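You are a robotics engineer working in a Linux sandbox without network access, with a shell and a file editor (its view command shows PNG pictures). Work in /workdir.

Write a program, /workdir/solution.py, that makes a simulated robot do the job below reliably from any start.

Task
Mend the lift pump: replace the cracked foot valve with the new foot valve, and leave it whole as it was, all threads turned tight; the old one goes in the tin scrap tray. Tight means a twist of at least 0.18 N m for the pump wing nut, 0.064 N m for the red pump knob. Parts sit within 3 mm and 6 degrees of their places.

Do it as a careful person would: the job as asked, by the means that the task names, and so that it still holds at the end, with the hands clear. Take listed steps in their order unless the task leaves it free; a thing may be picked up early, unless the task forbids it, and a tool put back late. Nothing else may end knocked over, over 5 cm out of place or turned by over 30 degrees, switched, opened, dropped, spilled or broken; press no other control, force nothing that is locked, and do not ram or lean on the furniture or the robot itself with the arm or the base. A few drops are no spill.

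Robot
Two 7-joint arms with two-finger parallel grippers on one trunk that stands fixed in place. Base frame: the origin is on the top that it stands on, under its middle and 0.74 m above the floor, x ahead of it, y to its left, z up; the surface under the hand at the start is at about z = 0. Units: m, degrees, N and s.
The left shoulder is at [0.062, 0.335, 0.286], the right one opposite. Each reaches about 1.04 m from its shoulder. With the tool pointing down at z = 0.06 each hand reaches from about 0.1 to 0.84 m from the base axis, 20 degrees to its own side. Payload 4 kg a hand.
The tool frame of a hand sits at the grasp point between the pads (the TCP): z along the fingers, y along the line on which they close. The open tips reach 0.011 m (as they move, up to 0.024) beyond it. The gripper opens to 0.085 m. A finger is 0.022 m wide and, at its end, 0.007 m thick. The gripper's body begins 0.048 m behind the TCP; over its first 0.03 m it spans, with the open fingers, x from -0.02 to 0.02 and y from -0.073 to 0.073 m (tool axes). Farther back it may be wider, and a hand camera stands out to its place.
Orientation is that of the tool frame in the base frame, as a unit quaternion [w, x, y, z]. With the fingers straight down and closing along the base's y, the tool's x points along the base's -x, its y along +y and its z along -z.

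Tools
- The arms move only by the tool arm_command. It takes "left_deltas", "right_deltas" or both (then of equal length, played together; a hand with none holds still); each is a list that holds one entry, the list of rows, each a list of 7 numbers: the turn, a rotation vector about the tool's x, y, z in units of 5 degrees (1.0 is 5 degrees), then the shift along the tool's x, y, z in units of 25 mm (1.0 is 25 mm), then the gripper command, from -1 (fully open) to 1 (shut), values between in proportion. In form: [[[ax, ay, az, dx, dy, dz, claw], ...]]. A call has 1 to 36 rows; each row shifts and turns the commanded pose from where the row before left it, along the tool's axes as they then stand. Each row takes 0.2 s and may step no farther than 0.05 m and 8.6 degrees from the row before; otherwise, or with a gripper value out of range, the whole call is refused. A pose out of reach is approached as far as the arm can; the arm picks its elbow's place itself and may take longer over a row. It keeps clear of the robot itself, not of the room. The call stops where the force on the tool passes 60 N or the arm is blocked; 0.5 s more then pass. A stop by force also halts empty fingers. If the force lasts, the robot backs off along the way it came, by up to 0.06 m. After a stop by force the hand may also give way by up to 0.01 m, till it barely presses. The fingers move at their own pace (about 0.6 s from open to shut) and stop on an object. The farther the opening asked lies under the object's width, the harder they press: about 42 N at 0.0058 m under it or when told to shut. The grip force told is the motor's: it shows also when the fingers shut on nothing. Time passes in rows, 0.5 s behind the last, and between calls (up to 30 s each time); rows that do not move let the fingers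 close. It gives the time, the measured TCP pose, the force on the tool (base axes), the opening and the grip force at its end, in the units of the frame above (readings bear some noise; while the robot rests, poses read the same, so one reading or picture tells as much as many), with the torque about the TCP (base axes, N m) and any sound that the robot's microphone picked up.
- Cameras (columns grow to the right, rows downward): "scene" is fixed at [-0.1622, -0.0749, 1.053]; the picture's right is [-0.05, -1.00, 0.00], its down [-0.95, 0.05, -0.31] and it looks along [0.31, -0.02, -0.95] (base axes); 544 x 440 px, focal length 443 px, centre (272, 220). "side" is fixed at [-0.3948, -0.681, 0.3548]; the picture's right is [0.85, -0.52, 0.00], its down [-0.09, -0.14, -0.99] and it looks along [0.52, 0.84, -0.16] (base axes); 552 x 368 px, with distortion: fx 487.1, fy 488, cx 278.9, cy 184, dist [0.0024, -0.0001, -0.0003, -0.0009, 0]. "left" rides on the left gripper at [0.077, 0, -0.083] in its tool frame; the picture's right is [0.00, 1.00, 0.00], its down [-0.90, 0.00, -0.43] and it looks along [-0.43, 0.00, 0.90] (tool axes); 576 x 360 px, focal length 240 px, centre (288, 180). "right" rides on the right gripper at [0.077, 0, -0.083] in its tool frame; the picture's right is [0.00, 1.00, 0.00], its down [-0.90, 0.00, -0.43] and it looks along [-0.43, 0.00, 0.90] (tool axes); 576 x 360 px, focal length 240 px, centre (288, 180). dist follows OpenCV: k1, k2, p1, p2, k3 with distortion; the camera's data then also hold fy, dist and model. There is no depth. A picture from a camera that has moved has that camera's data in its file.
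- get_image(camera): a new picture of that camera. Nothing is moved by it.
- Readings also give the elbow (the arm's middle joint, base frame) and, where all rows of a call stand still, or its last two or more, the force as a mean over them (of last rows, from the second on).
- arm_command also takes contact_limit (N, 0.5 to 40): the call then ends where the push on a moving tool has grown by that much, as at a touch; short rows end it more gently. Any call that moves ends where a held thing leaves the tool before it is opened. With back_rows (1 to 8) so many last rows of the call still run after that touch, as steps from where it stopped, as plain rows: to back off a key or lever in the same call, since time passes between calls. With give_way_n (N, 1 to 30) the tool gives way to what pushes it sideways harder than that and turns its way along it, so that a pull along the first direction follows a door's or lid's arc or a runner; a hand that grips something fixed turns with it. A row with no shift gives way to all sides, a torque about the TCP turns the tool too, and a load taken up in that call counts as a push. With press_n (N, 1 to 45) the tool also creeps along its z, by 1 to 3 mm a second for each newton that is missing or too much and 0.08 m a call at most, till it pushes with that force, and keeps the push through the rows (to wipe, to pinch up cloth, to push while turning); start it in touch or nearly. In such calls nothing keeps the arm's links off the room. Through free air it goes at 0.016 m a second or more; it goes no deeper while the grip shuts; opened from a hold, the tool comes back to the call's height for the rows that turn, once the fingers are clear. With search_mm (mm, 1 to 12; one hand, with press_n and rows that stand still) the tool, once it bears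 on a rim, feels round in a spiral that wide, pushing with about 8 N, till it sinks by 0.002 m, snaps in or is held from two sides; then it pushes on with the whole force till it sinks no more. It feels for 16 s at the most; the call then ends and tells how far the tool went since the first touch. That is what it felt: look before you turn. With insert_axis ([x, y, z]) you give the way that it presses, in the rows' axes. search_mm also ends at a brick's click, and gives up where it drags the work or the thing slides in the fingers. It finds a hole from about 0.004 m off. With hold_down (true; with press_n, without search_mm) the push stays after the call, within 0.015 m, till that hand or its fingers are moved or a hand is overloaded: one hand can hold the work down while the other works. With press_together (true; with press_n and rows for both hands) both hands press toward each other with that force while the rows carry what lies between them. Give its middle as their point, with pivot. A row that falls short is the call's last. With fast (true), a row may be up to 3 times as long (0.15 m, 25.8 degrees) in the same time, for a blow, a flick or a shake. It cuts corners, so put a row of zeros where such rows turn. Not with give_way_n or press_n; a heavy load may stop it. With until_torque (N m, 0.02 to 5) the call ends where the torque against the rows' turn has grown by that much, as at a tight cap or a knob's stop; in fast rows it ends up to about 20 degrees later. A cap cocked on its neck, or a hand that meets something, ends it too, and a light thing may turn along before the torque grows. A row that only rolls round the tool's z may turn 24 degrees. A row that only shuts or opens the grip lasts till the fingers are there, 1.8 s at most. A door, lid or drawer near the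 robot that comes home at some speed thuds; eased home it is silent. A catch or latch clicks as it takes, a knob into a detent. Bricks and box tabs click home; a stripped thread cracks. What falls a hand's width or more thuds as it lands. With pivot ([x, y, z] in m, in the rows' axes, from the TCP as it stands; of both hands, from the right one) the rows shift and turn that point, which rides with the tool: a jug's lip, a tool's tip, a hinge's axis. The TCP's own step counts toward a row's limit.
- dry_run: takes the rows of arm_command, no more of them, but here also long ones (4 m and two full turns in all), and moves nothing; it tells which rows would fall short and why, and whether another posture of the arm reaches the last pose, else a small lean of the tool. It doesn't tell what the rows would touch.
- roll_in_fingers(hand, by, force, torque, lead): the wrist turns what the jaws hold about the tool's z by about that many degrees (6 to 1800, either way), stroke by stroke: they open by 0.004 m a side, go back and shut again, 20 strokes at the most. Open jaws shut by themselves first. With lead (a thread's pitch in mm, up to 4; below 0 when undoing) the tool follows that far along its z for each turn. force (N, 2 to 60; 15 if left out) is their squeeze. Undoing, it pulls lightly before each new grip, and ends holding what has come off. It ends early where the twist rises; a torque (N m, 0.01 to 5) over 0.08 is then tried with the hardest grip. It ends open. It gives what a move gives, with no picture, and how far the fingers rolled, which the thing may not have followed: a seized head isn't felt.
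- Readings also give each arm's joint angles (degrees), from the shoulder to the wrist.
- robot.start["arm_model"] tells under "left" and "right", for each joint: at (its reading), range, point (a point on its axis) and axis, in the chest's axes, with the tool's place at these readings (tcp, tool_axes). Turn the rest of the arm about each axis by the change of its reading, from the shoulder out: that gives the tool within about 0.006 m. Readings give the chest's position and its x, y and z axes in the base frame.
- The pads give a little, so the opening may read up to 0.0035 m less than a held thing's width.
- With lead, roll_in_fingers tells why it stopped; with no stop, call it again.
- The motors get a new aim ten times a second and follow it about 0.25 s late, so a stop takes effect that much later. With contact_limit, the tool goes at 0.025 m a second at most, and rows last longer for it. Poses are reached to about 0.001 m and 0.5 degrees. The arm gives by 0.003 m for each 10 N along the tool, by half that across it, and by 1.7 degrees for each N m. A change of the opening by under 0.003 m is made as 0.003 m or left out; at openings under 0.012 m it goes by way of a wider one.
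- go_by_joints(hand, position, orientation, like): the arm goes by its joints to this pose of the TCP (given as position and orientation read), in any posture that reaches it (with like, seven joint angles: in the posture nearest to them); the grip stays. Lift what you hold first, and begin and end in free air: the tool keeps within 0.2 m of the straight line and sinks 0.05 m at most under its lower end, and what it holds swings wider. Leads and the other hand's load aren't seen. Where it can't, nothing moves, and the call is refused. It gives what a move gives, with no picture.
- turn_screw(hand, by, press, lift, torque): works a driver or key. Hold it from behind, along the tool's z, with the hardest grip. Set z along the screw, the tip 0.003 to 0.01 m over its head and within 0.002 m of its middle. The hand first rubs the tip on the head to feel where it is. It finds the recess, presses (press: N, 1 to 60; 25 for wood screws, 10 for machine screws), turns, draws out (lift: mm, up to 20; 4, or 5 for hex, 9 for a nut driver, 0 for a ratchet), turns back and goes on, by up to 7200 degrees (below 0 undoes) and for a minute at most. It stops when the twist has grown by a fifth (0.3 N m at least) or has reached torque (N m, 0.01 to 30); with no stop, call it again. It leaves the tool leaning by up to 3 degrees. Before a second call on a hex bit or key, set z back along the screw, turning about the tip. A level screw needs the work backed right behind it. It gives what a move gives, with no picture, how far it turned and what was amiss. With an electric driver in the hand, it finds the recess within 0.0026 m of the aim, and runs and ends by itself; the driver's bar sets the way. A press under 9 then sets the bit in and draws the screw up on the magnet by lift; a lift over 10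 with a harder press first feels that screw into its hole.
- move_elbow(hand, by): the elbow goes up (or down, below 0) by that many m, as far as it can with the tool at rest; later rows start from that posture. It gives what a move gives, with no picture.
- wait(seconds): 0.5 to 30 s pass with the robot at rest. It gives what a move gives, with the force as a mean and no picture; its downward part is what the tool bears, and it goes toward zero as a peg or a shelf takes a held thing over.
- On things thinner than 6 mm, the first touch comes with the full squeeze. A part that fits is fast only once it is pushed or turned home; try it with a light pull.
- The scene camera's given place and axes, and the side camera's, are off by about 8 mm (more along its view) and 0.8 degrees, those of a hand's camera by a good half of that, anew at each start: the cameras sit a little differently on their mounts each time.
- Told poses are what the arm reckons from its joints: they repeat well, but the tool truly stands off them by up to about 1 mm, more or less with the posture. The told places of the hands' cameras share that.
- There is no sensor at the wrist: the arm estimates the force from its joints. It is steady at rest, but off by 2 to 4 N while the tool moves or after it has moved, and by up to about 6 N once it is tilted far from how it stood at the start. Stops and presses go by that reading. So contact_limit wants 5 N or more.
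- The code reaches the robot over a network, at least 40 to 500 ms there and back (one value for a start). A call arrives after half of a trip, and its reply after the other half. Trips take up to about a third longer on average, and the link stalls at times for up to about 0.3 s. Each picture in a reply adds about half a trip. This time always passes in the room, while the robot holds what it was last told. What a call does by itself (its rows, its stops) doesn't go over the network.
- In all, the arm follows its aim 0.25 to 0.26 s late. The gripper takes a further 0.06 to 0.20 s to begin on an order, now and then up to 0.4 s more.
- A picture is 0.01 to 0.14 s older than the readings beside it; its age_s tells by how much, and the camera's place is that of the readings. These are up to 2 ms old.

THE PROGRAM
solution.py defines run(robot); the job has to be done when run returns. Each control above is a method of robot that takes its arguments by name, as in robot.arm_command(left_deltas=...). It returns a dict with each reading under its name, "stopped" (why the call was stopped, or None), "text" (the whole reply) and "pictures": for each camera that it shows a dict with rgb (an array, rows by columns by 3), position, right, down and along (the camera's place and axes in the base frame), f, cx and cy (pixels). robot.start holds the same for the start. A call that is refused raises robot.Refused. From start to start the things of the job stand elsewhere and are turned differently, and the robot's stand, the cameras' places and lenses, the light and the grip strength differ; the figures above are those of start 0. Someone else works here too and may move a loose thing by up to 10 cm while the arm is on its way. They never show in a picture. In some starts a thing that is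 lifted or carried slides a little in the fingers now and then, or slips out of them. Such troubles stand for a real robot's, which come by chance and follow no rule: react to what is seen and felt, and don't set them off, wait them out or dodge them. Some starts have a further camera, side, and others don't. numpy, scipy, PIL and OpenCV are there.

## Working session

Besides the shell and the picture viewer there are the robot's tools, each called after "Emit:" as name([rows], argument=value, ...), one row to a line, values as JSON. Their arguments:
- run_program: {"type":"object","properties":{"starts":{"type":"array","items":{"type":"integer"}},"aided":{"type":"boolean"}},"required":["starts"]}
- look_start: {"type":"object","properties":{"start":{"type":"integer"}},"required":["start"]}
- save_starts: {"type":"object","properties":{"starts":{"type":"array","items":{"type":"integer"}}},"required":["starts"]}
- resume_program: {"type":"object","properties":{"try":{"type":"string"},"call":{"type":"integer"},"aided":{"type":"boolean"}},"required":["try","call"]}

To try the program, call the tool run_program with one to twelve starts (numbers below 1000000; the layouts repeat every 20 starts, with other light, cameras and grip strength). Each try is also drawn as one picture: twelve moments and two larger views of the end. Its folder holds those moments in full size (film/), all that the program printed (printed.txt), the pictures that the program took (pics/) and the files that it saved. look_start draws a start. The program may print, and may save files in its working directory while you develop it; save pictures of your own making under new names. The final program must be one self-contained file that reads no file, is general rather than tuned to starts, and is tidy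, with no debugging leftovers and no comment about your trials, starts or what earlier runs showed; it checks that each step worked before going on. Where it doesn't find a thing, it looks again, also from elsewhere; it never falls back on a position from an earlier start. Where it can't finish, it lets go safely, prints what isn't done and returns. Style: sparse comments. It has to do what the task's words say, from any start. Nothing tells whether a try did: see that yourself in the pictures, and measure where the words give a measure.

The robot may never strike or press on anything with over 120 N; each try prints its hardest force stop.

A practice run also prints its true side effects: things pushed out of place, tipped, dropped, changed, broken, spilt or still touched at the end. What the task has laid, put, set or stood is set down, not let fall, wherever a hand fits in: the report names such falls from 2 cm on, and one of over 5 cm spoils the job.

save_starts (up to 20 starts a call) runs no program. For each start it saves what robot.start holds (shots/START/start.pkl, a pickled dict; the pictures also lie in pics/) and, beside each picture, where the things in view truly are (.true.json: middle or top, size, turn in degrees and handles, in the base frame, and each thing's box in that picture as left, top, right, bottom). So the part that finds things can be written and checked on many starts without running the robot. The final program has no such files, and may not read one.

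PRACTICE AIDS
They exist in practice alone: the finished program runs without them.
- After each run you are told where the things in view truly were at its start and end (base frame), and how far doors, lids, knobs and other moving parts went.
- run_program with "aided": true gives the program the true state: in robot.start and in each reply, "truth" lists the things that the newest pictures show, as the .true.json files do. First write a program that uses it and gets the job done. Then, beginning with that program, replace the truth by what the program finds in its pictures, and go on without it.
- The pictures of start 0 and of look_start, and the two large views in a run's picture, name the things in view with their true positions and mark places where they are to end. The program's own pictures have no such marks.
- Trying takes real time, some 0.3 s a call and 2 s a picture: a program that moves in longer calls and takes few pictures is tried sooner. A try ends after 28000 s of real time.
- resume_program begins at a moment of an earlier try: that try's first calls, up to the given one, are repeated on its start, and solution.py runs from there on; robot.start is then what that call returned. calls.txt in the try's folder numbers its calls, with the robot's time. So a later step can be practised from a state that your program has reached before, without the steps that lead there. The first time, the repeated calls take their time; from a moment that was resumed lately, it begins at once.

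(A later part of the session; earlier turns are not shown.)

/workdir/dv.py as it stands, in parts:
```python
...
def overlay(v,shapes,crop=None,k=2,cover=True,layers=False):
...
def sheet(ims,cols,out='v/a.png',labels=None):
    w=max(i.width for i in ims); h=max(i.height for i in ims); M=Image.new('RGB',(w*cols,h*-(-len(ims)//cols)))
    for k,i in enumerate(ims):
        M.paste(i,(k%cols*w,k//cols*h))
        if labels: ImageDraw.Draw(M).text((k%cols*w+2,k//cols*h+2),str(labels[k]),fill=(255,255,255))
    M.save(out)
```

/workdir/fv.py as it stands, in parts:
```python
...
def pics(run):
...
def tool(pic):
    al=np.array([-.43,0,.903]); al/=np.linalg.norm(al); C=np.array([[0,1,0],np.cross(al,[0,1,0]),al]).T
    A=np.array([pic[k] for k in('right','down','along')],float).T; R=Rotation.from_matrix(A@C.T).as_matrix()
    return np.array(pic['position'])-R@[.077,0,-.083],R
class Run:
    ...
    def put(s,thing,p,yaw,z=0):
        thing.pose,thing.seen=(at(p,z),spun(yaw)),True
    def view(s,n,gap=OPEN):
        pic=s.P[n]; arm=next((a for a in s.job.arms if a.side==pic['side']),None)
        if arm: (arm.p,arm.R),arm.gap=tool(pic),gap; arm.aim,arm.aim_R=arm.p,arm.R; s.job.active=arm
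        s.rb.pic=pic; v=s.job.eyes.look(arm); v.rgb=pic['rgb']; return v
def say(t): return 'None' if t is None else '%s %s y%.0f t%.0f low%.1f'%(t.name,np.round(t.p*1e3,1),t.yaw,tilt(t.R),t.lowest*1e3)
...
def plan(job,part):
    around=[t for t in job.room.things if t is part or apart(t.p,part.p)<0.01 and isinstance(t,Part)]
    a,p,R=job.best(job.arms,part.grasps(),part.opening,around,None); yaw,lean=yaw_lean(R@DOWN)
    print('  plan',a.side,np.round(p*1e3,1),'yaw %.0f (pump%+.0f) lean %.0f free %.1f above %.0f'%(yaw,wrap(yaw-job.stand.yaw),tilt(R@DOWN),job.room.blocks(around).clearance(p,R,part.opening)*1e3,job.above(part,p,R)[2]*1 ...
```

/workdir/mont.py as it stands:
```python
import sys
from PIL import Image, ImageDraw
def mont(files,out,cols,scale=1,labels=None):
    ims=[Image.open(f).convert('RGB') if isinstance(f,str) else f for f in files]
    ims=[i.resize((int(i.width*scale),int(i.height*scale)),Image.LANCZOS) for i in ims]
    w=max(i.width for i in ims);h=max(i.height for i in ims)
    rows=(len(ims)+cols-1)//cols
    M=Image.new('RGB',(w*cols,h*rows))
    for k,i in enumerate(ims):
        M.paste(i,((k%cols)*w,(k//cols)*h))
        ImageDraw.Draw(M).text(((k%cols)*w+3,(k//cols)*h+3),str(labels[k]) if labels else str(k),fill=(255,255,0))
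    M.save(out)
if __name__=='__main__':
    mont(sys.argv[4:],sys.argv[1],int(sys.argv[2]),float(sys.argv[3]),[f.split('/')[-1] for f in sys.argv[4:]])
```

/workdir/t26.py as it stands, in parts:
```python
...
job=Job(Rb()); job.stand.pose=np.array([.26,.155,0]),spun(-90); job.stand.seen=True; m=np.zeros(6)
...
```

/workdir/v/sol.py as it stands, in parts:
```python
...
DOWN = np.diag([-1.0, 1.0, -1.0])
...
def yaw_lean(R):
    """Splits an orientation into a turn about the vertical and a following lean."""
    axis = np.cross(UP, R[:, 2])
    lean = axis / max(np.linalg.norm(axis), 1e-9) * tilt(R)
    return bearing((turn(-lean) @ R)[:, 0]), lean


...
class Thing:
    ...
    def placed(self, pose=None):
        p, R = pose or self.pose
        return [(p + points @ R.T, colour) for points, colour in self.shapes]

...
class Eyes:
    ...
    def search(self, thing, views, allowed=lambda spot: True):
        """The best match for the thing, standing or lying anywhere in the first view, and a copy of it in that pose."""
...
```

View /workdir/runs/046_start263/film.png

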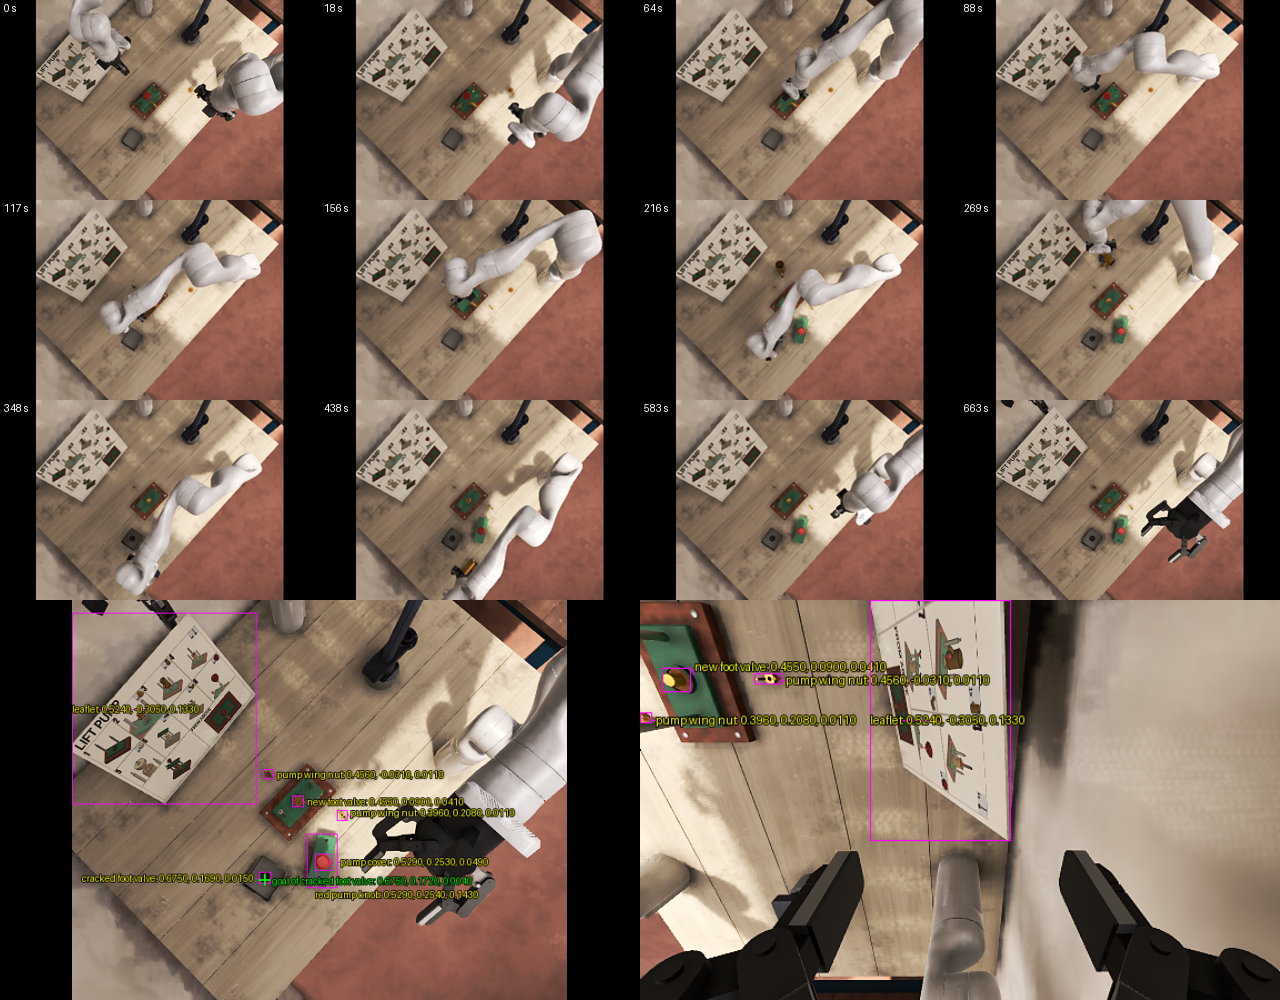

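```bash
cd /workdir && cat seq.py; awk '$1>=135 && $1<=250' runs/046_start263/calls.txt | cut -c1-230
```

```text
"""seq.py RUN from to [crop]: montage of the pictures taken between two call numbers"""
import sys,glob
from PIL import Image
from mont import mont
run,a,b=sys.argv[1],int(sys.argv[2]),int(sys.argv[3])
calls=[l.split() for l in open('runs/%s/calls.txt'%run)]
gi=[(int(c[0]),c[1]) for c in calls if c[3]=='get_image']
fs=[f for f in sorted(glob.glob('runs/%s/pics/*.png'%run)) if '/000_' not in f]
assert len(fs)==len(gi),(len(fs),len(gi))
sel=[(f,'%d %ss'%g) for f,g in zip(fs,gi) if a<=g[0]<=b]
crop=eval(sys.argv[4]) if len(sys.argv)>4 else None
ims=[Image.open(f).convert('RGB') for f,_ in sel]
if crop: ims=[i.crop(crop) for i in ims]
w=ims[0].width; k=float(sys.argv[5]) if len(sys.argv)>5 else .66
mont(ims,'v/a.png',int(1540/(w*k)),k,[l for _,l in sel])
print(' '.join('%s%s'%(c[0],{'arm_command':'A','dry_run':'d','get_image':'I'}.get(c[3],c[3]))+('(%.1f)'%(float(c[1])-float(p[1])) if c[3]=='arm_command' else '') for p,c in zip(calls,calls[1:]) if a<=int(c[0])<=b))
135 243.4 s arm_command
136 243.6 s get_image
137 244.7 s arm_command
138 247.4 s arm_command
139 248.7 s arm_command
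140 249.6 s arm_command
141 250.8 s arm_command
142 251.0 s dry_run
143 253.8 s arm_command
144 254.1 s get_image
145 255.1 s arm_command
146 256.9 s arm_command
147 258.1 s arm_command
148 259.2 s arm_command
149 259.4 s get_image
150 259.9 s dry_run
151 262.6 s arm_command
152 262.8 s get_image
153 263.3 s dry_run
154 266.0 s arm_command
155 266.2 s get_image
156 266.8 s dry_run
157 269.1 s arm_command
158 269.3 s get_image
159 269.7 s dry_run
160 273.6 s arm_command
161 273.8 s get_image
162 274.2 s dry_run
163 278.1 s arm_command
164 278.3 s get_image
165 281.7 s dry_run
166 289.6 s arm_command
167 289.8 s get_image
168 290.9 s arm_command
169 293.9 s arm_command
170 295.8 s arm_command
171 297.5 s arm_command
172 299.3 s arm_command
173 299.6 s get_image
174 300.4 s dry_run
175 304.4 s arm_command
176 311.0 s go_by_joints
177 312.7 s arm_command
178 312.9 s get_image
179 314.2 s arm_command
180 316.3 s arm_command
181 317.4 s arm_command
182 318.5 s arm_command
183 320.6 s arm_command
184 327.9 s go_by_joints
185 328.2 s dry_run
186 332.5 s arm_command
187 332.7 s get_image
188 333.2 s dry_run
189 335.6 s arm_command
190 335.8 s get_image
191 336.1 s dry_run
192 340.0 s arm_command
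193 340.3 s get_image
194 340.6 s dry_run
195 344.6 s arm_command
196 344.8 s get_image
197 347.9 s dry_run
198 351.7 s arm_command
199 351.9 s get_image
200 353.0 s arm_command
201 356.1 s arm_command
202 357.9 s arm_command
203 358.8 s arm_command
204 360.4 s arm_command
205 361.8 s arm_command
206 362.7 s arm_command
207 364.9 s wait
208 365.1 s dry_run
209 369.4 s arm_command
210 369.6 s get_image
211 370.2 s dry_run
212 372.3 s arm_command
213 372.6 s get_image
214 372.9 s dry_run
215 376.8 s arm_command
216 377.1 s get_image
217 377.4 s dry_run
218 381.3 s arm_command
219 381.6 s get_image
220 384.2 s dry_run
221 386.5 s arm_command
222 386.7 s get_image
223 387.8 s arm_command
224 390.6 s arm_command
225 392.4 s arm_command
226 394.1 s arm_command
227 395.3 s arm_command
228 395.5 s get_image
229 396.1 s dry_run
230 399.8 s arm_command
231 407.8 s go_by_joints
232 409.4 s arm_command
233 409.6 s get_image
234 411.0 s arm_command
235 413.1 s arm_command
236 414.2 s arm_command
237 415.3 s arm_command
238 417.6 s arm_command
239 424.7 s go_by_joints
240 424.9 s dry_run
241 430.0 s arm_command
242 430.3 s get_image
243 430.9 s dry_run
244 433.0 s arm_command
245 433.3 s get_image
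246 433.6 s dry_run
247 437.6 s arm_command
248 437.8 s get_image
249 438.1 s dry_run
250 442.1 s arm_command
```

```bash
cd /workdir && python3 seq.py 046_start263 140 236 None 0.53
```

```text
140A(0.9) 141A(1.2) 142d 143A(2.8) 144I 145A(1.0) 146A(1.8) 147A(1.2) 148A(1.1) 149I 150d 151A(2.7) 152I 153d 154A(2.7) 155I 156d 157A(2.3) 158I 159d 160A(3.9) 161I 162d 163A(3.9) 164I 165d 166A(7.9) 167I 168A(1.1) 169A(3.0) 170A(1.9) 171A(1.7) 172A(1.8) 173I 174d 175A(4.0) 176go_by_joints 177A(1.7) 178I 179A(1.3) 180A(2.1) 181A(1.1) 182A(1.1) 183A(2.1) 184go_by_joints 185d 186A(4.3) 187I 188d 189A(2.4) 190I 191d 192A(3.9) 193I 194d 195A(4.0) 196I 197d 198A(3.8) 199I 200A(1.1) 201A(3.1) 202A(1.8) 203A(0.9) 204A(1.6) 205A(1.4) 206A(0.9) 207wait 208d 209A(4.3) 210I 211d 212A(2.1) 213I 214d 215A(3.9) 216I 217d 218A(3.9) 219I 220d 221A(2.3) 222I 223A(1.1) 224A(2.8) 225A(1.8) 226A(1.7) 227A(1.2) 228I 229d 230A(3.7) 231go_by_joints 232A(1.6) 233I 234A(1.4) 235A(2.1) 236A(1.1)
```

View /workdir/v/a.png

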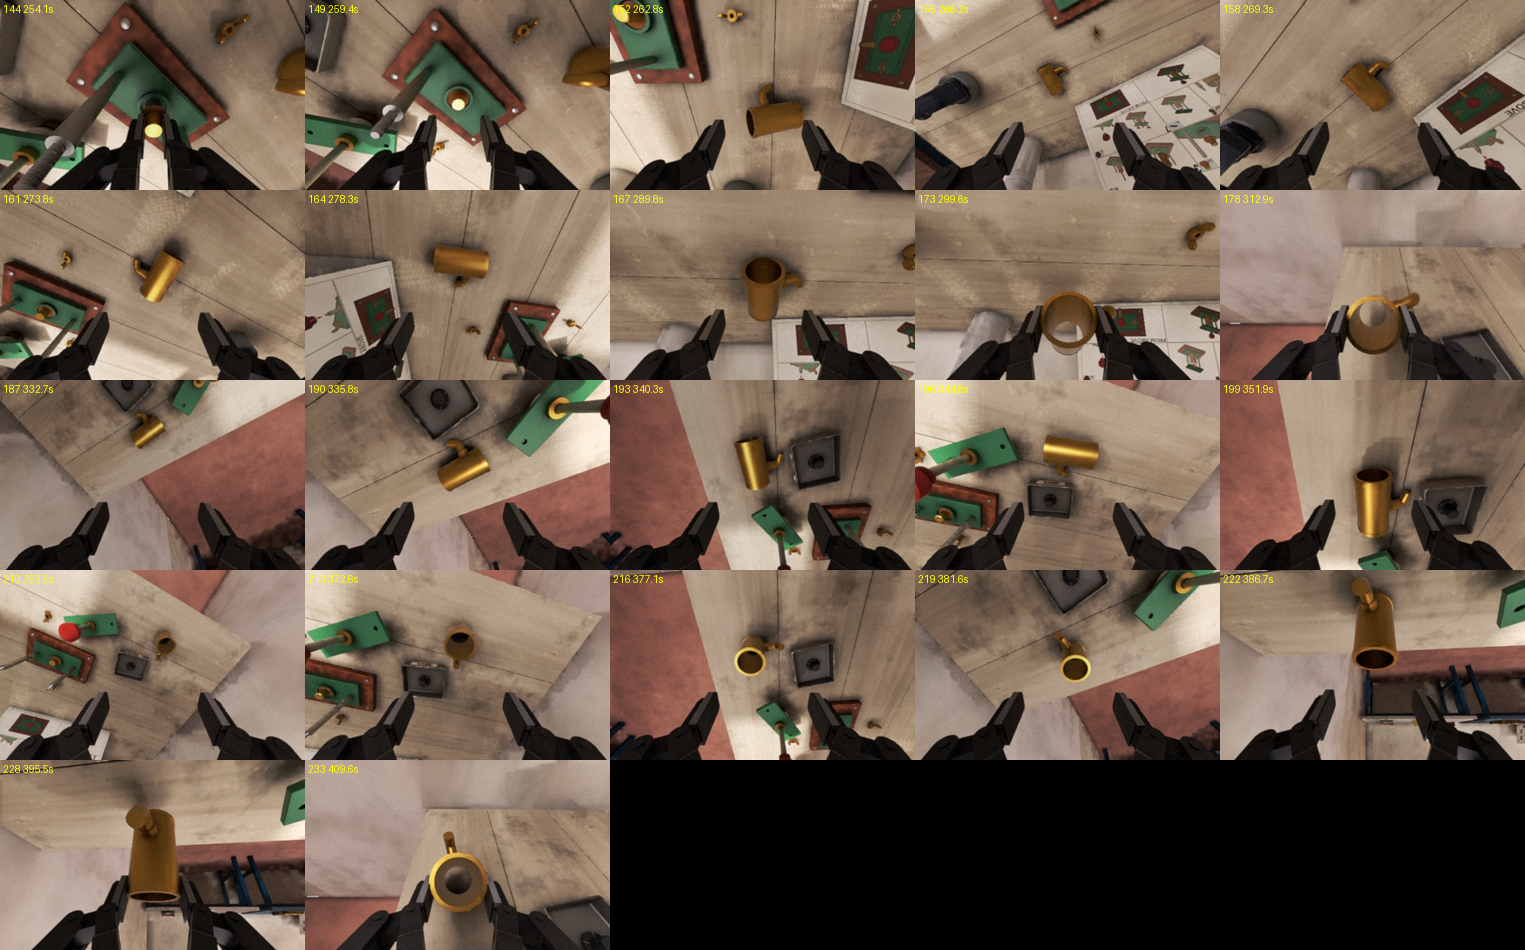

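```bash
cd /workdir && python3 seq.py 046_start263 84 140 None 0.66 && cp v/a.png v/b.png && python3 seq.py 046_start263 236 300 None 0.53
```

```text
84A(1.3) 85I 86d 87A(3.7) 88I 89A(1.1) 90A(2.8) 91A(1.8) 92A(1.2) 93A(1.1) 94d 95A(2.1) 96I 97A(1.1) 98A(2.3) 99A(1.4) 100A(1.1) 101I 102d 103A(3.3) 104I 105A(1.0) 106A(2.7) 107A(1.9) 108A(1.6) 109A(1.5) 110d 111A(3.2) 112I 113A(1.8) 114A(2.8) 115A(1.3) 116A(1.1) 117I 118d 119A(3.9) 120I 121A(1.1) 122A(2.7) 123A(1.3) 124A(0.9) 125A(1.1) 126d 127A(4.3) 128I 129A(1.1) 130A(2.3) 131A(1.3) 132A(1.3) 133I 134d 135A(1.3) 136I 137A(1.1) 138A(2.7) 139A(1.3) 140A(0.9)
236A(1.1) 237A(1.1) 238A(2.3) 239go_by_joints 240d 241A(5.1) 242I 243d 244A(2.1) 245I 246d 247A(4.0) 248I 249d 250A(4.0) 251I 252d 253A(4.1) 254I 255A(1.1) 256A(3.0) 257A(1.8) 258A(0.9) 259A(1.8) 260I 261d 262A(3.2) 263go_by_joints 264A(1.5) 265I 266A(1.1) 267A(2.2) 268A(1.3) 269A(1.9) 270A(1.3) 271go_by_joints 272d 273A(5.1) 274I 275d 276A(2.4) 277I 278d 279A(3.9) 280I 281d 282A(3.9) 283I 284d 285A(4.3) 286I 287A(1.1) 288A(3.1) 289A(1.8) 290A(0.9) 291A(1.8) 292I 293d 294A(3.5) 295go_by_joints 296A(1.3) 297A(1.0) 298wait 299d 300A(5.2)
```

View /workdir/v/b.png

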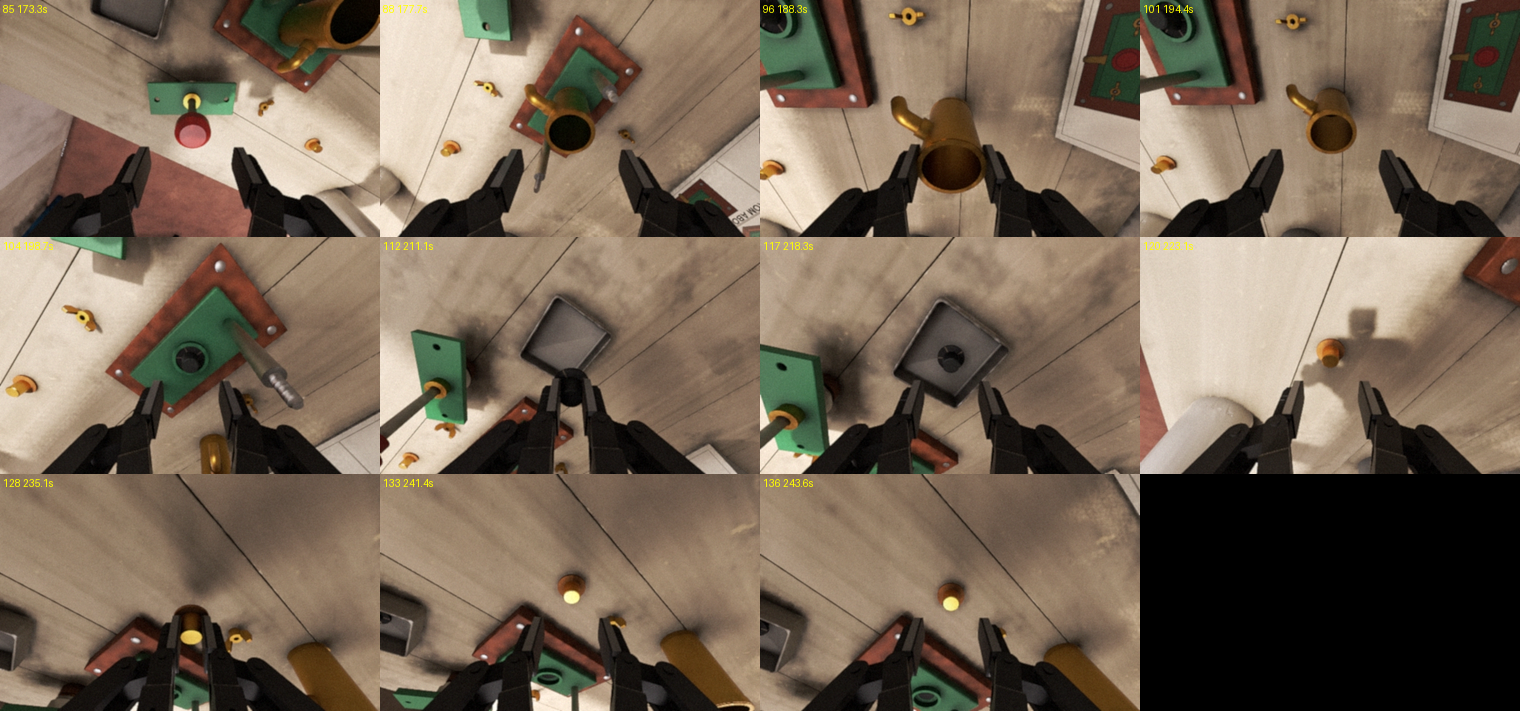

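View /workdir/v/a.png

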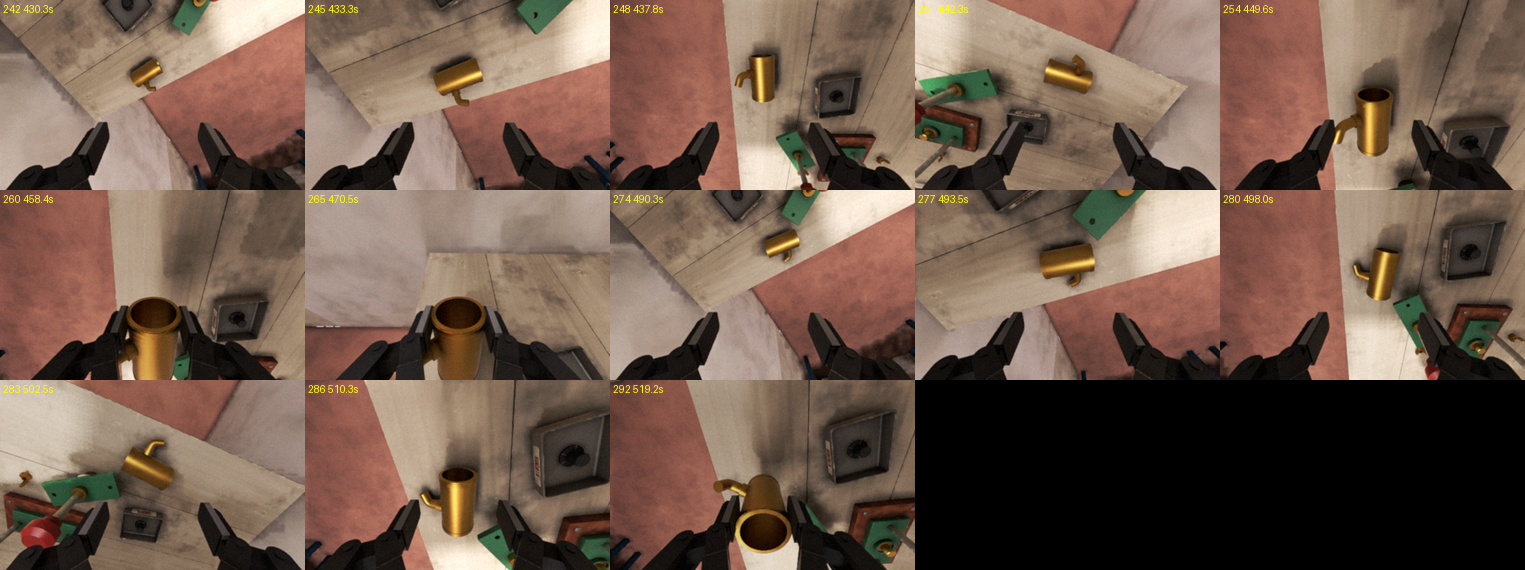

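```bash
cd /workdir && export OMP_NUM_THREADS=1 OPENBLAS_NUM_THREADS=1 && cat > t43.py <<'E'
from fv import *
P=pics('046_start263')
for n,p in P.items():
    if p['side']!='scene' and 80<n<300:
        tp,R=tool(p); y,l=yaw_lean(R@DOWN); print(n,p['side'],np.round(tp*1e3),'yaw %.0f'%y,'lean',np.round(l), 'zx',np.round(R[:,2],2))
r=Run('046_start263',(0.455,0.09),180,(11,14,17)); job=r.job
r.put(job.tray,(0.675,0.172),-170); r.put(job.leaflet,(0.524,-0.305),-174); r.put(job.plunger,(0.529,0.254),-150)
r.put(job.nuts[0],(0.396,0.208),-93); r.put(job.nuts[1],(0.456,-0.031),92)
b=job.barrel; v=r.view(101,.075); sc,g=job.eyes.search(b,[v]); print(sc,say(g)); b.pose=g.pose
ims=[]
for n,gap in((101,.075),(104,.045),(133,.045),(136,.045),(144,.018),(149,.045),(152,.075)):
    v=r.view(n,gap); ims.append(overlay(v,b.placed(),None,.9,cover=False))
sheet(ims,3)
E
python3 t43.py
```

```text
85 left [533. 254. 208.] yaw 121 lean [ 0.  0. -0.] zx [-0.  0. -1.]
88 left [457.  90. 173.] yaw -145 lean [ 0. -0.  0.] zx [ 0.  0. -1.]
96 left [352. -75. 122.] yaw 180 lean [ 0.  0. -0.] zx [-0.  0. -1.]
101 left [350. -75. 143.] yaw 179 lean [-0. -1.  0.] zx [ 0.02 -0.   -1.  ]
104 left [457.  90. 111.] yaw -135 lean [-0.  0.  0.] zx [-0. -0. -1.]
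112 left [681. 166. 135.] yaw -135 lean [-0.  0.  0.] zx [-0. -0. -1.]
117 left [676. 170.  86.] yaw -135 lean [-0.  0.  0.] zx [-0. -0. -1.]
120 left [245. 222.  82.] yaw -158 lean [-4.  9.  0.] zx [-0.16 -0.06 -0.99]
128 left [535. -32.  62.] yaw 135 lean [ 7.  7. -0.] zx [-0.12  0.12 -0.98]
133 left [535. -33.  83.] yaw 135 lean [ 7.  7. -0.] zx [-0.12  0.12 -0.98]
136 left [533. -31.  83.] yaw 135 lean [-0.  0.  0.] zx [-0. -0. -1.]
144 left [457.  90.  87.] yaw 135 lean [ 0. -0.  0.] zx [ 0.  0. -1.]
149 left [457.  90. 112.] yaw 135 lean [-0. -0.  0.] zx [ 0. -0. -1.]
152 left [351. -75. 143.] yaw 179 lean [-0.  0.  0.] zx [-0. -0. -1.]
155 left [352. -75. 320.] yaw -115 lean [-0.  0.  0.] zx [-0. -0. -1.]
158 left [301. -95. 170.] yaw -131 lean [ 0.  0. -0.] zx [-0.01  0.   -1.  ]
161 left [301. -95. 170.] yaw 119 lean [-0.  0.  0.] zx [-0.01 -0.   -1.  ]
164 left [301. -95. 170.] yaw 9 lean [-0. -0.  0.] zx [ 0. -0. -1.]
167 left [282. -55.  92.] yaw -88 lean [-25.  -1.   0.] zx [ 0.01 -0.42 -0.91]
173 left [283. -55. 133.] yaw -88 lean [-25.  -1.   0.] zx [ 0.01 -0.42 -0.91]
178 left [692. 334. 125.] yaw -180 lean [ -0. -65.   0.] zx [ 0.9  -0.   -0.43]
187 left [694. 334. 319.] yaw 60 lean [ 0.  0. -0.] zx [-0.  0. -1.]
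190 left [691. 278. 170.] yaw 65 lean [-0. -0.  0.] zx [ 0. -0. -1.]
193 left [691. 278. 171.] yaw 175 lean [-0.  0.  0.] zx [-0. -0. -1.]
196 left [690. 279. 170.] yaw -75 lean [ 0.  0. -0.] zx [-0.  0. -1.]
199 left [724. 300.  94.] yaw -175 lean [-0. -0.  0.] zx [ 0. -0. -1.]
210 left [692. 303. 320.] yaw -63 lean [ 0. -0.  0.] zx [ 0.    0.01 -1.  ]
213 left [732. 284. 197.] yaw -74 lean [-0. -0.  0.] zx [ 0.   -0.01 -1.  ]
216 left [732. 285. 196.] yaw 176 lean [-0.  0.  0.] zx [-0. -0. -1.]
219 left [731. 286. 196.] yaw 66 lean [-0. -0.  0.] zx [ 0. -0. -1.]
222 left [729. 300. 142.] yaw 85 lean [36. -3.  0.] zx [ 0.06  0.58 -0.81]
228 left [728. 298. 131.] yaw 84 lean [36. -4.  0.] zx [ 0.06  0.58 -0.81]
233 left [703. 334.  80.] yaw 180 lean [ -0. -67.   0.] zx [ 0.92 -0.   -0.39]
242 left [693. 335. 320.] yaw 60 lean [-0. -0.  0.] zx [ 0. -0. -1.]
245 left [725. 347. 196.] yaw 71 lean [ 0.  0. -0.] zx [-0.  0. -1.]
248 left [725. 346. 196.] yaw -179 lean [-0.  0.  0.] zx [-0. -0. -1.]
251 left [725. 346. 196.] yaw -69 lean [ 0. -0.  0.] zx [ 0.  0. -1.]
254 left [759. 350.  94.] yaw -176 lean [ 0.  0. -0.] zx [-0.  0. -1.]
260 left [761. 349. 135.] yaw -177 lean [ 0. -0.  0.] zx [ 0.  0. -1.]
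265 left [718. 335. 130.] yaw -180 lean [  0. -65.   0.] zx [ 0.9   0.   -0.43]
274 left [693. 336. 320.] yaw 60 lean [-0.  0.  0.] zx [-0. -0. -1.]
277 left [637. 353. 171.] yaw 72 lean [-0. -0.  0.] zx [ 0. -0. -1.]
280 left [637. 353. 171.] yaw -178 lean [-0.  0.  0.] zx [-0. -0. -1.]
283 left [637. 353. 171.] yaw -68 lean [-0. -0.  0.] zx [ 0. -0. -1.]
286 left [667. 330.  94.] yaw 172 lean [-0.  0.  0.] zx [-0. -0. -1.]
292 left [667. 330. 134.] yaw 172 lean [-0. -0.  0.] zx [ 0. -0. -1.]Traceback (most recent call last):
  File "/workdir/t43.py", line 6, in <module>
    r=Run('046_start263',(0.455,0.09),180,(11,14,17)); job=r.job
  File "/workdir/fv.py", line 22, in __init__
    views=[s.view(n) for n in circle]; th=job.eyes.fit(th,views,3*LEVEL,calibrate=True); th=job.eyes.fit(th,views,calibrate=True,stages=(120,260))
           ~~~~~~^^^
  File "/workdir/fv.py", line 28, in view
    pic=s.P[n]; arm=next((a for a in s.job.arms if a.side==pic['side']),None)
        ~~~^^^
KeyError: 17
```

View /workdir/v/a.png

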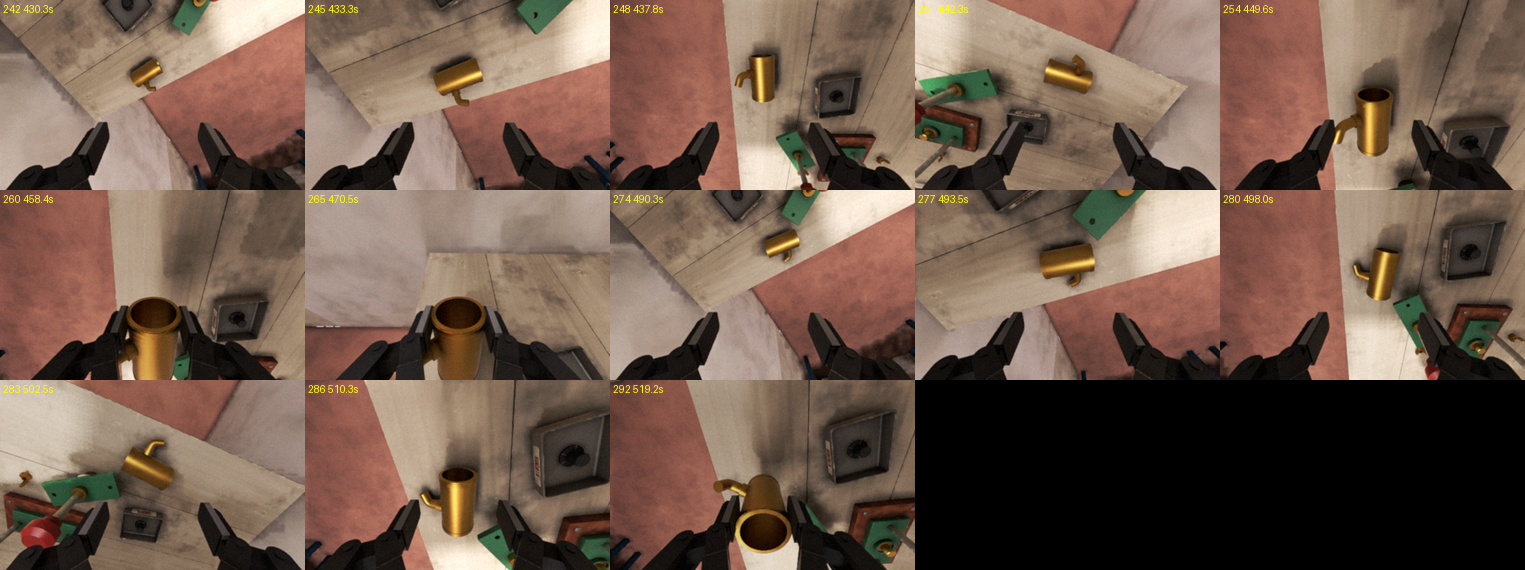

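```bash
cd /workdir && export OMP_NUM_THREADS=1 OPENBLAS_NUM_THREADS=1 && cat > t43.py <<'E'
from fv import *
P=pics('046_start263'); print([(n,p['side']) for n,p in P.items()][:8])
r=Run('046_start263',(0.455,0.09),180,[n for n,p in P.items() if p['side']=='left'][:3]); job=r.job
r.put(job.tray,(0.675,0.172),-170); r.put(job.leaflet,(0.524,-0.305),-174); r.put(job.plunger,(0.529,0.254),-150)
r.put(job.nuts[0],(0.396,0.208),-93); r.put(job.nuts[1],(0.456,-0.031),92)
b=job.barrel; v=r.view(101,.075); sc,g=job.eyes.search(b,[v]); print(sc,say(g)); b.pose=g.pose
ims=[]
for n,gap in((101,.075),(104,.045),(133,.045),(136,.045),(144,.018),(149,.045),(152,.075)):
    v=r.view(n,gap); ims.append(overlay(v,b.placed(),None,.9,cover=False))
sc,g=job.eyes.search(b,[v]); print(sc,say(g))
sheet(ims,3)
E
python3 t43.py
```

```text
[(5, 'scene'), (11, 'left'), (14, 'left'), (18, 'left'), (21, 'left'), (31, 'left'), (40, 'left'), (45, 'left')]
pump [0.45627886 0.09017507 0.        ] 179.81460221961802 0.8891193469365438
0.834142382144928 barrel [349.4 -74.6  90. ] y-28 t180 low0.0
0.8972679328918457 barrel [ 298.4 -140.    25. ] y121 t90 low0.0
```

View /workdir/v/a.png

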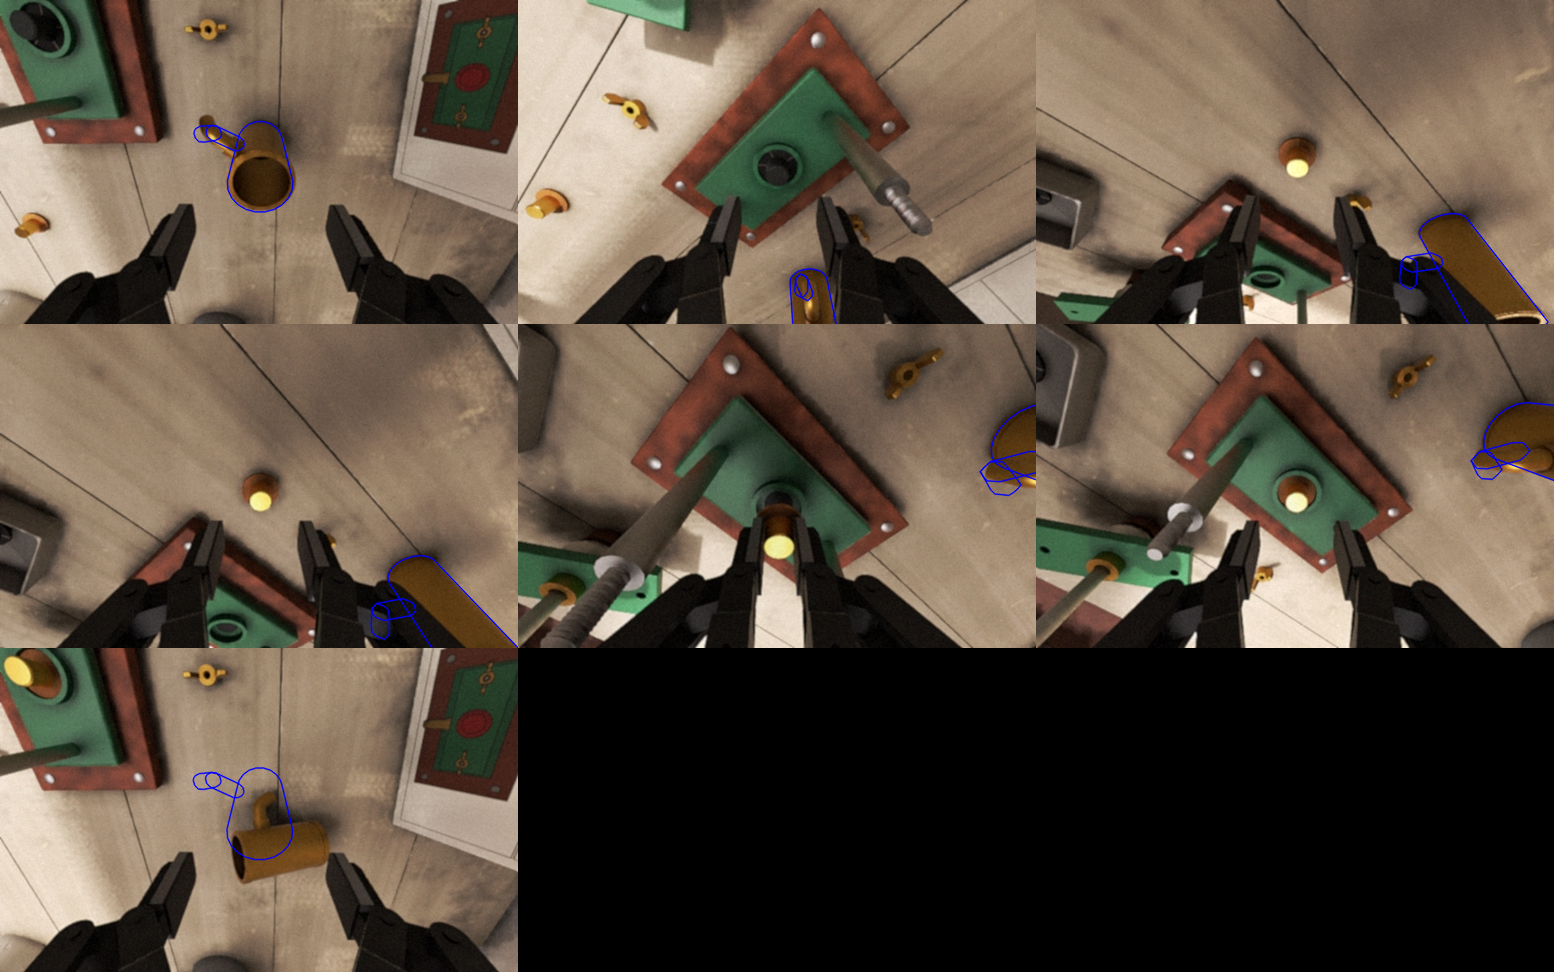

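```bash
cd /workdir && grep -h "MOVED" runs/*/log.txt | cut -c1-200 | head -30; echo; awk '$1>=165 && $1<=300' runs/032_start16/log.txt | grep -v "match" | cut -c1-200
```

```text
131 220s MOVED? new foot valve [0.261, -0.146, 0.011] 106.0 0 [0.279, -0.033, 0.012] 111.0 112
205 352s MOVED? tin scrap tray [0.173, 0.187, 0.012] 15.0 0 [0.174, 0.197, 0.012] 11.0 0
183 337s MOVED? pump barrel [0.351, -0.18, 0.045] -142.0 0 [0.292, -0.186, 0.019] -32.0 90
209 400s MOVED? pump plunger [0.259, -0.105, 0.067] -106.0 0 [0.269, -0.055, 0.061] -111.0 44
245 467s MOVED? pump barrel [0.611, 0.48, 0.019] -62.0 90 [0.627, 0.446, 0.019] -72.0 90
169 304s MOVED? pump barrel [0.374, -0.256, 0.045] 131.0 180 [0.365, -0.236, 0.045] 131.0 180
170 288s MOVED? pump barrel [0.311, -0.183, 0.045] -112.0 0 [0.23, -0.198, 0.045] -108.0 0
132 248s MOVED? new foot valve [0.241, 0.221, 0.011] 2.0 0 [0.322, 0.14, 0.011] -63.0 0
180 343s MOVED? new foot valve [0.299, -0.146, 0.011] -27.0 0 [0.24, -0.142, 0.011] -26.0 0
104 209s MOVED? leaflet [0.512, -0.072, 0.133] -84.0 0 [0.535, -0.048, 0.133] -77.0 0
150 239s MOVED? new foot valve [0.53, -0.031, 0.011] -55.0 0 [0.495, -0.071, 0.011] -63.0 0
134 221s MOVED? new foot valve [0.328, -0.032, 0.011] 100.0 0 [0.406, -0.089, 0.011] -20.0 0
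151 297s MOVED? new foot valve [0.33, 0.13, 0.011] 159.0 0 [0.339, 0.193, 0.011] 156.0 0
147 262s MOVED? tin scrap tray [0.353, 0.287, 0.012] -62.0 0 [0.359, 0.29, 0.012] -63.0 0

166 314s release ->  new valve [260.8 105.5  30. ] y-15 t0 ERR [  1.8   1.5 -26. ] dy14.1 (true y151 t0) | r g45.2 F[0 0 0] cpu0.0
167 314s examine -> 1.0 new valve [260.9 104.7  30. ] y-15 t0 ERR [-0.1 -0.3 -0. ] dy14.1 (true y151 t0) | r g45.2 F[0 0 0] cpu0.1
167 314s == step 7 seat barrel
170 318s examine -> 1.0 barrel [ 363.2 -196.2    0. ] y-142 t0 ERR [ 0.1 -0.9  0. ] dy0.2 (true y-142 t0) | r g75.2 F[0 2 0] cpu0.1
173 324s grip ->  barrel [ 363.2 -196.2    0. ] y-142 t0 ERR [ 0.1 -0.9  0. ] dy0.2 (true y-142 t0) | r g50.0 F[ 1 -2  1] cpu0.0
174 326s pull -> 1.0 barrel [ 363.3 -196.3    8.8] y-142 t0 ERR [ 0.1 -0.9  8.7] dy0.5 (true y-142 t0) | r g50.0 F[ 1  0 -4] cpu0.0
177 329s    stop: stopped in row 6 (right hand): the held thing left the tool; the commanded pose is now the measured one
180 334s recover ->   | r g12.0 F[-1 -2  0] cpu0.0
183 337s MOVED? pump barrel [0.351, -0.18, 0.045] -142.0 0 [0.292, -0.186, 0.019] -32.0 90
196 367s study -> 1.0 barrel [ 331.8 -157.3   25. ] y-104 t90 ERR [ 0.3  0.4 -0. ] dy-72.0 (true y-32 t90) | l g85.3 F[ 0 -1 -1] cpu2.3
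196 367s hunt ->  barrel [ 331.8 -157.3   25. ] y-104 t90 ERR [ 0.3  0.4 -0. ] dy-72.0 (true y-32 t90) | l g85.3 F[ 0 -1 -1] cpu2.6
199 376s examine -> 1.0 barrel [ 331.8 -157.1   25. ] y-104 t90 ERR [ 0.2  0.6 -0. ] dy-72.0 (true y-32 t90) | l g75.2 F[ 3  1 -1] cpu0.1
202 382s grip ->  barrel [ 331.8 -157.1   25. ] y-104 t90 ERR [ 0.2  0.6 -0. ] dy-72.0 (true y-32 t90) | l g50.0 F[ 0  1 -1] cpu0.0
203 383s pull -> 1.0 barrel [ 331.6 -156.9   31. ] y-104 t90 ERR [-0.   0.8  6.2] dy-72.1 (true y-32 t90) | l g50.0 F[ 2 -1 -6] cpu0.0
209 400s MOVED? pump plunger [0.259, -0.105, 0.067] -106.0 0 [0.269, -0.055, 0.061] -111.0 44
209 400s check_grip ->  barrel [607.  533.6  39.1] y38 t0 ERR [-16.   -6.7  -8.9] dy-12.1 (true y50 t34) | l g48.9 F[ 1 -4 -6] cpu0.1
211 405s    stop: stopped in row 1 (left hand): the force on the tool changed by as much as was asked; the commanded pose now lies on the row's line, as far along as th
211 405s lower -> 0.003 barrel [608.1 533.8   3. ] y38 t0 ERR [-14.9  -6.5 -45. ] dy-12.1 (true y50 t34) | l g48.9 F[ 0 -3 -4] cpu0.0
213 408s release ->  barrel [608.1 533.8   0. ] y38 t0 ERR [-14.9  -6.5 -48. ] dy-12.1 (true y50 t34) | l g75.6 F[ 2 -4 -2] cpu0.0
227 435s study -> 1.0 barrel [642.2 518.2  22.9] y10 t88 ERR [-0.3  0.8 -0.5] dy71.5 (true y-62 t90) | l g85.3 F[ 0 -1 -2] cpu2.0
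227 435s hunt ->  barrel [642.2 518.2  22.9] y10 t88 ERR [-0.3  0.8 -0.5] dy71.5 (true y-62 t90) | l g85.3 F[ 0 -1 -2] cpu2.3
227 435s stand_up ->  barrel [642.2 518.2  22.9] y10 t88 ERR [-0.3  0.8 -0.5] dy71.5 (true y-62 t90) | l g85.3 F[ 0 -1 -2] cpu2.6
232 447s examine -> 1.0 barrel [642.  518.3  22.9] y10 t88 ERR [-0.   0.6 -0.5] dy72.0 (true y-62 t90) | l g75.2 F[ 0 -2 -1] cpu0.1
235 454s grip ->  barrel [642.  518.3  22.9] y10 t88 ERR [-0.   0.6 -0.5] dy72.0 (true y-62 t90) | l g49.6 F[ 2 -1 -2] cpu0.0
236 455s pull -> 1.0 barrel [641.4 518.9  30.9] y10 t88 ERR [-0.5  1.1  7.6] dy72.2 (true y-62 t90) | l g49.6 F[ 1 -2 -7] cpu0.0
239 460s    stop: stopped in row 14 (left hand): the held thing left the tool; the commanded pose is now the measured one
239 460s    sound: heard: thud
239 460s stand_up RAISED Retry the barrel slipped out
242 464s recover ->   | l g18.1 F[ 0 -2 -2] cpu0.0
245 467s MOVED? pump barrel [0.611, 0.48, 0.019] -62.0 90 [0.627, 0.446, 0.019] -72.0 90
254 481s study -> 1.0 barrel [675.3 443.1  22.6] y-144 t88 ERR [-0.5  0.5 -0.4] dy-71.9 (true y-72 t90) | l g85.3 F[ 0 -2 -2] cpu1.8
254 481s hunt ->  barrel [675.3 443.1  22.6] y-144 t88 ERR [-0.5  0.5 -0.4] dy-71.9 (true y-72 t90) | l g85.3 F[ 0 -2 -2] cpu2.1
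257 488s examine -> 1.0 barrel [675.8 443.5  22.6] y-144 t88 ERR [ 0.1  0.7 -0.4] dy-71.8 (true y-72 t90) | l g75.2 F[ 0  0 -1] cpu0.1
260 494s grip ->  barrel [675.8 443.5  22.6] y-144 t88 ERR [ 0.1  0.7 -0.4] dy-71.8 (true y-72 t90) | l g49.6 F[ 0 -1 -3] cpu0.0
261 495s pull -> 1.0 barrel [676.4 443.8  28.5] y-144 t87 ERR [0.6 1.  5.7] dy-71.8 (true y-72 t90) | l g49.6 F[ 0 -2 -7] cpu0.0
265 503s check_grip ->  barrel [ 374.  -179.1   29.6] y79 t2 ERR [-0.9 -2.4 -1.7] dy-7.2 (true y86 t7) | l g48.9 F[ 2  0 -6] cpu0.2
267 508s    stop: stopped in row 1 (left hand): the force on the tool changed by as much as was asked; the commanded pose now lies on the row's line, as far along as th
267 508s lower -> -0.0014 barrel [ 365.2 -194.1    5.3] y78 t16 ERR [ -4.4  -8.5 -29.2] dy-8.3 (true y86 t7) | l g48.9 F[ 2 -2 -5] cpu0.0
269 510s release ->  barrel [ 365.2 -194.1    0. ] y78 t0 ERR [-10.7 -19.3 -31. ] dy-8.3 (true y86 t7) | l g75.6 F[ 2 -1 -3] cpu0.0
284 533s study -> 1.0 barrel [ 362.8 -199.5   -0. ] y95 t0 ERR [ 0.2  1.1 -0. ] dy-0.3 (true y95 t0) | l g85.3 F[ 0 -1 -3] cpu2.0
284 533s hunt ->  barrel [ 362.8 -199.5   -0. ] y95 t0 ERR [ 0.2  1.1 -0. ] dy-0.3 (true y95 t0) | l g85.3 F[ 0 -1 -3] cpu2.8
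291 552s examine -> 1.0 barrel [ 362.2 -200.5   -0. ] y96 t0 ERR [-0.4  0.3 -0. ] dy0.5 (true y95 t0) | r g75.2 F[0 1 1] cpu0.1
294 558s grip ->  barrel [ 362.2 -200.5   -0. ] y96 t0 ERR [-0.4  0.3 -0. ] dy0.5 (true y95 t0) | r g50.0 F[0 2 0] cpu0.0
295 559s pull -> 1.0 barrel [ 361.9 -200.8    8. ] y95 t0 ERR [-0.5 -0.   7.9] dy0.3 (true y95 t0) | r g50.0 F[ 0  0 -5] cpu0.0
299 567s check_grip ->  barrel [259.5 106.   73.6] y-88 t1 ERR [ 0.1 -0.1 -0.4] dy1.7 (true y-90 t0) | r g50.0 F[ 1  0 -4] cpu0.1
```

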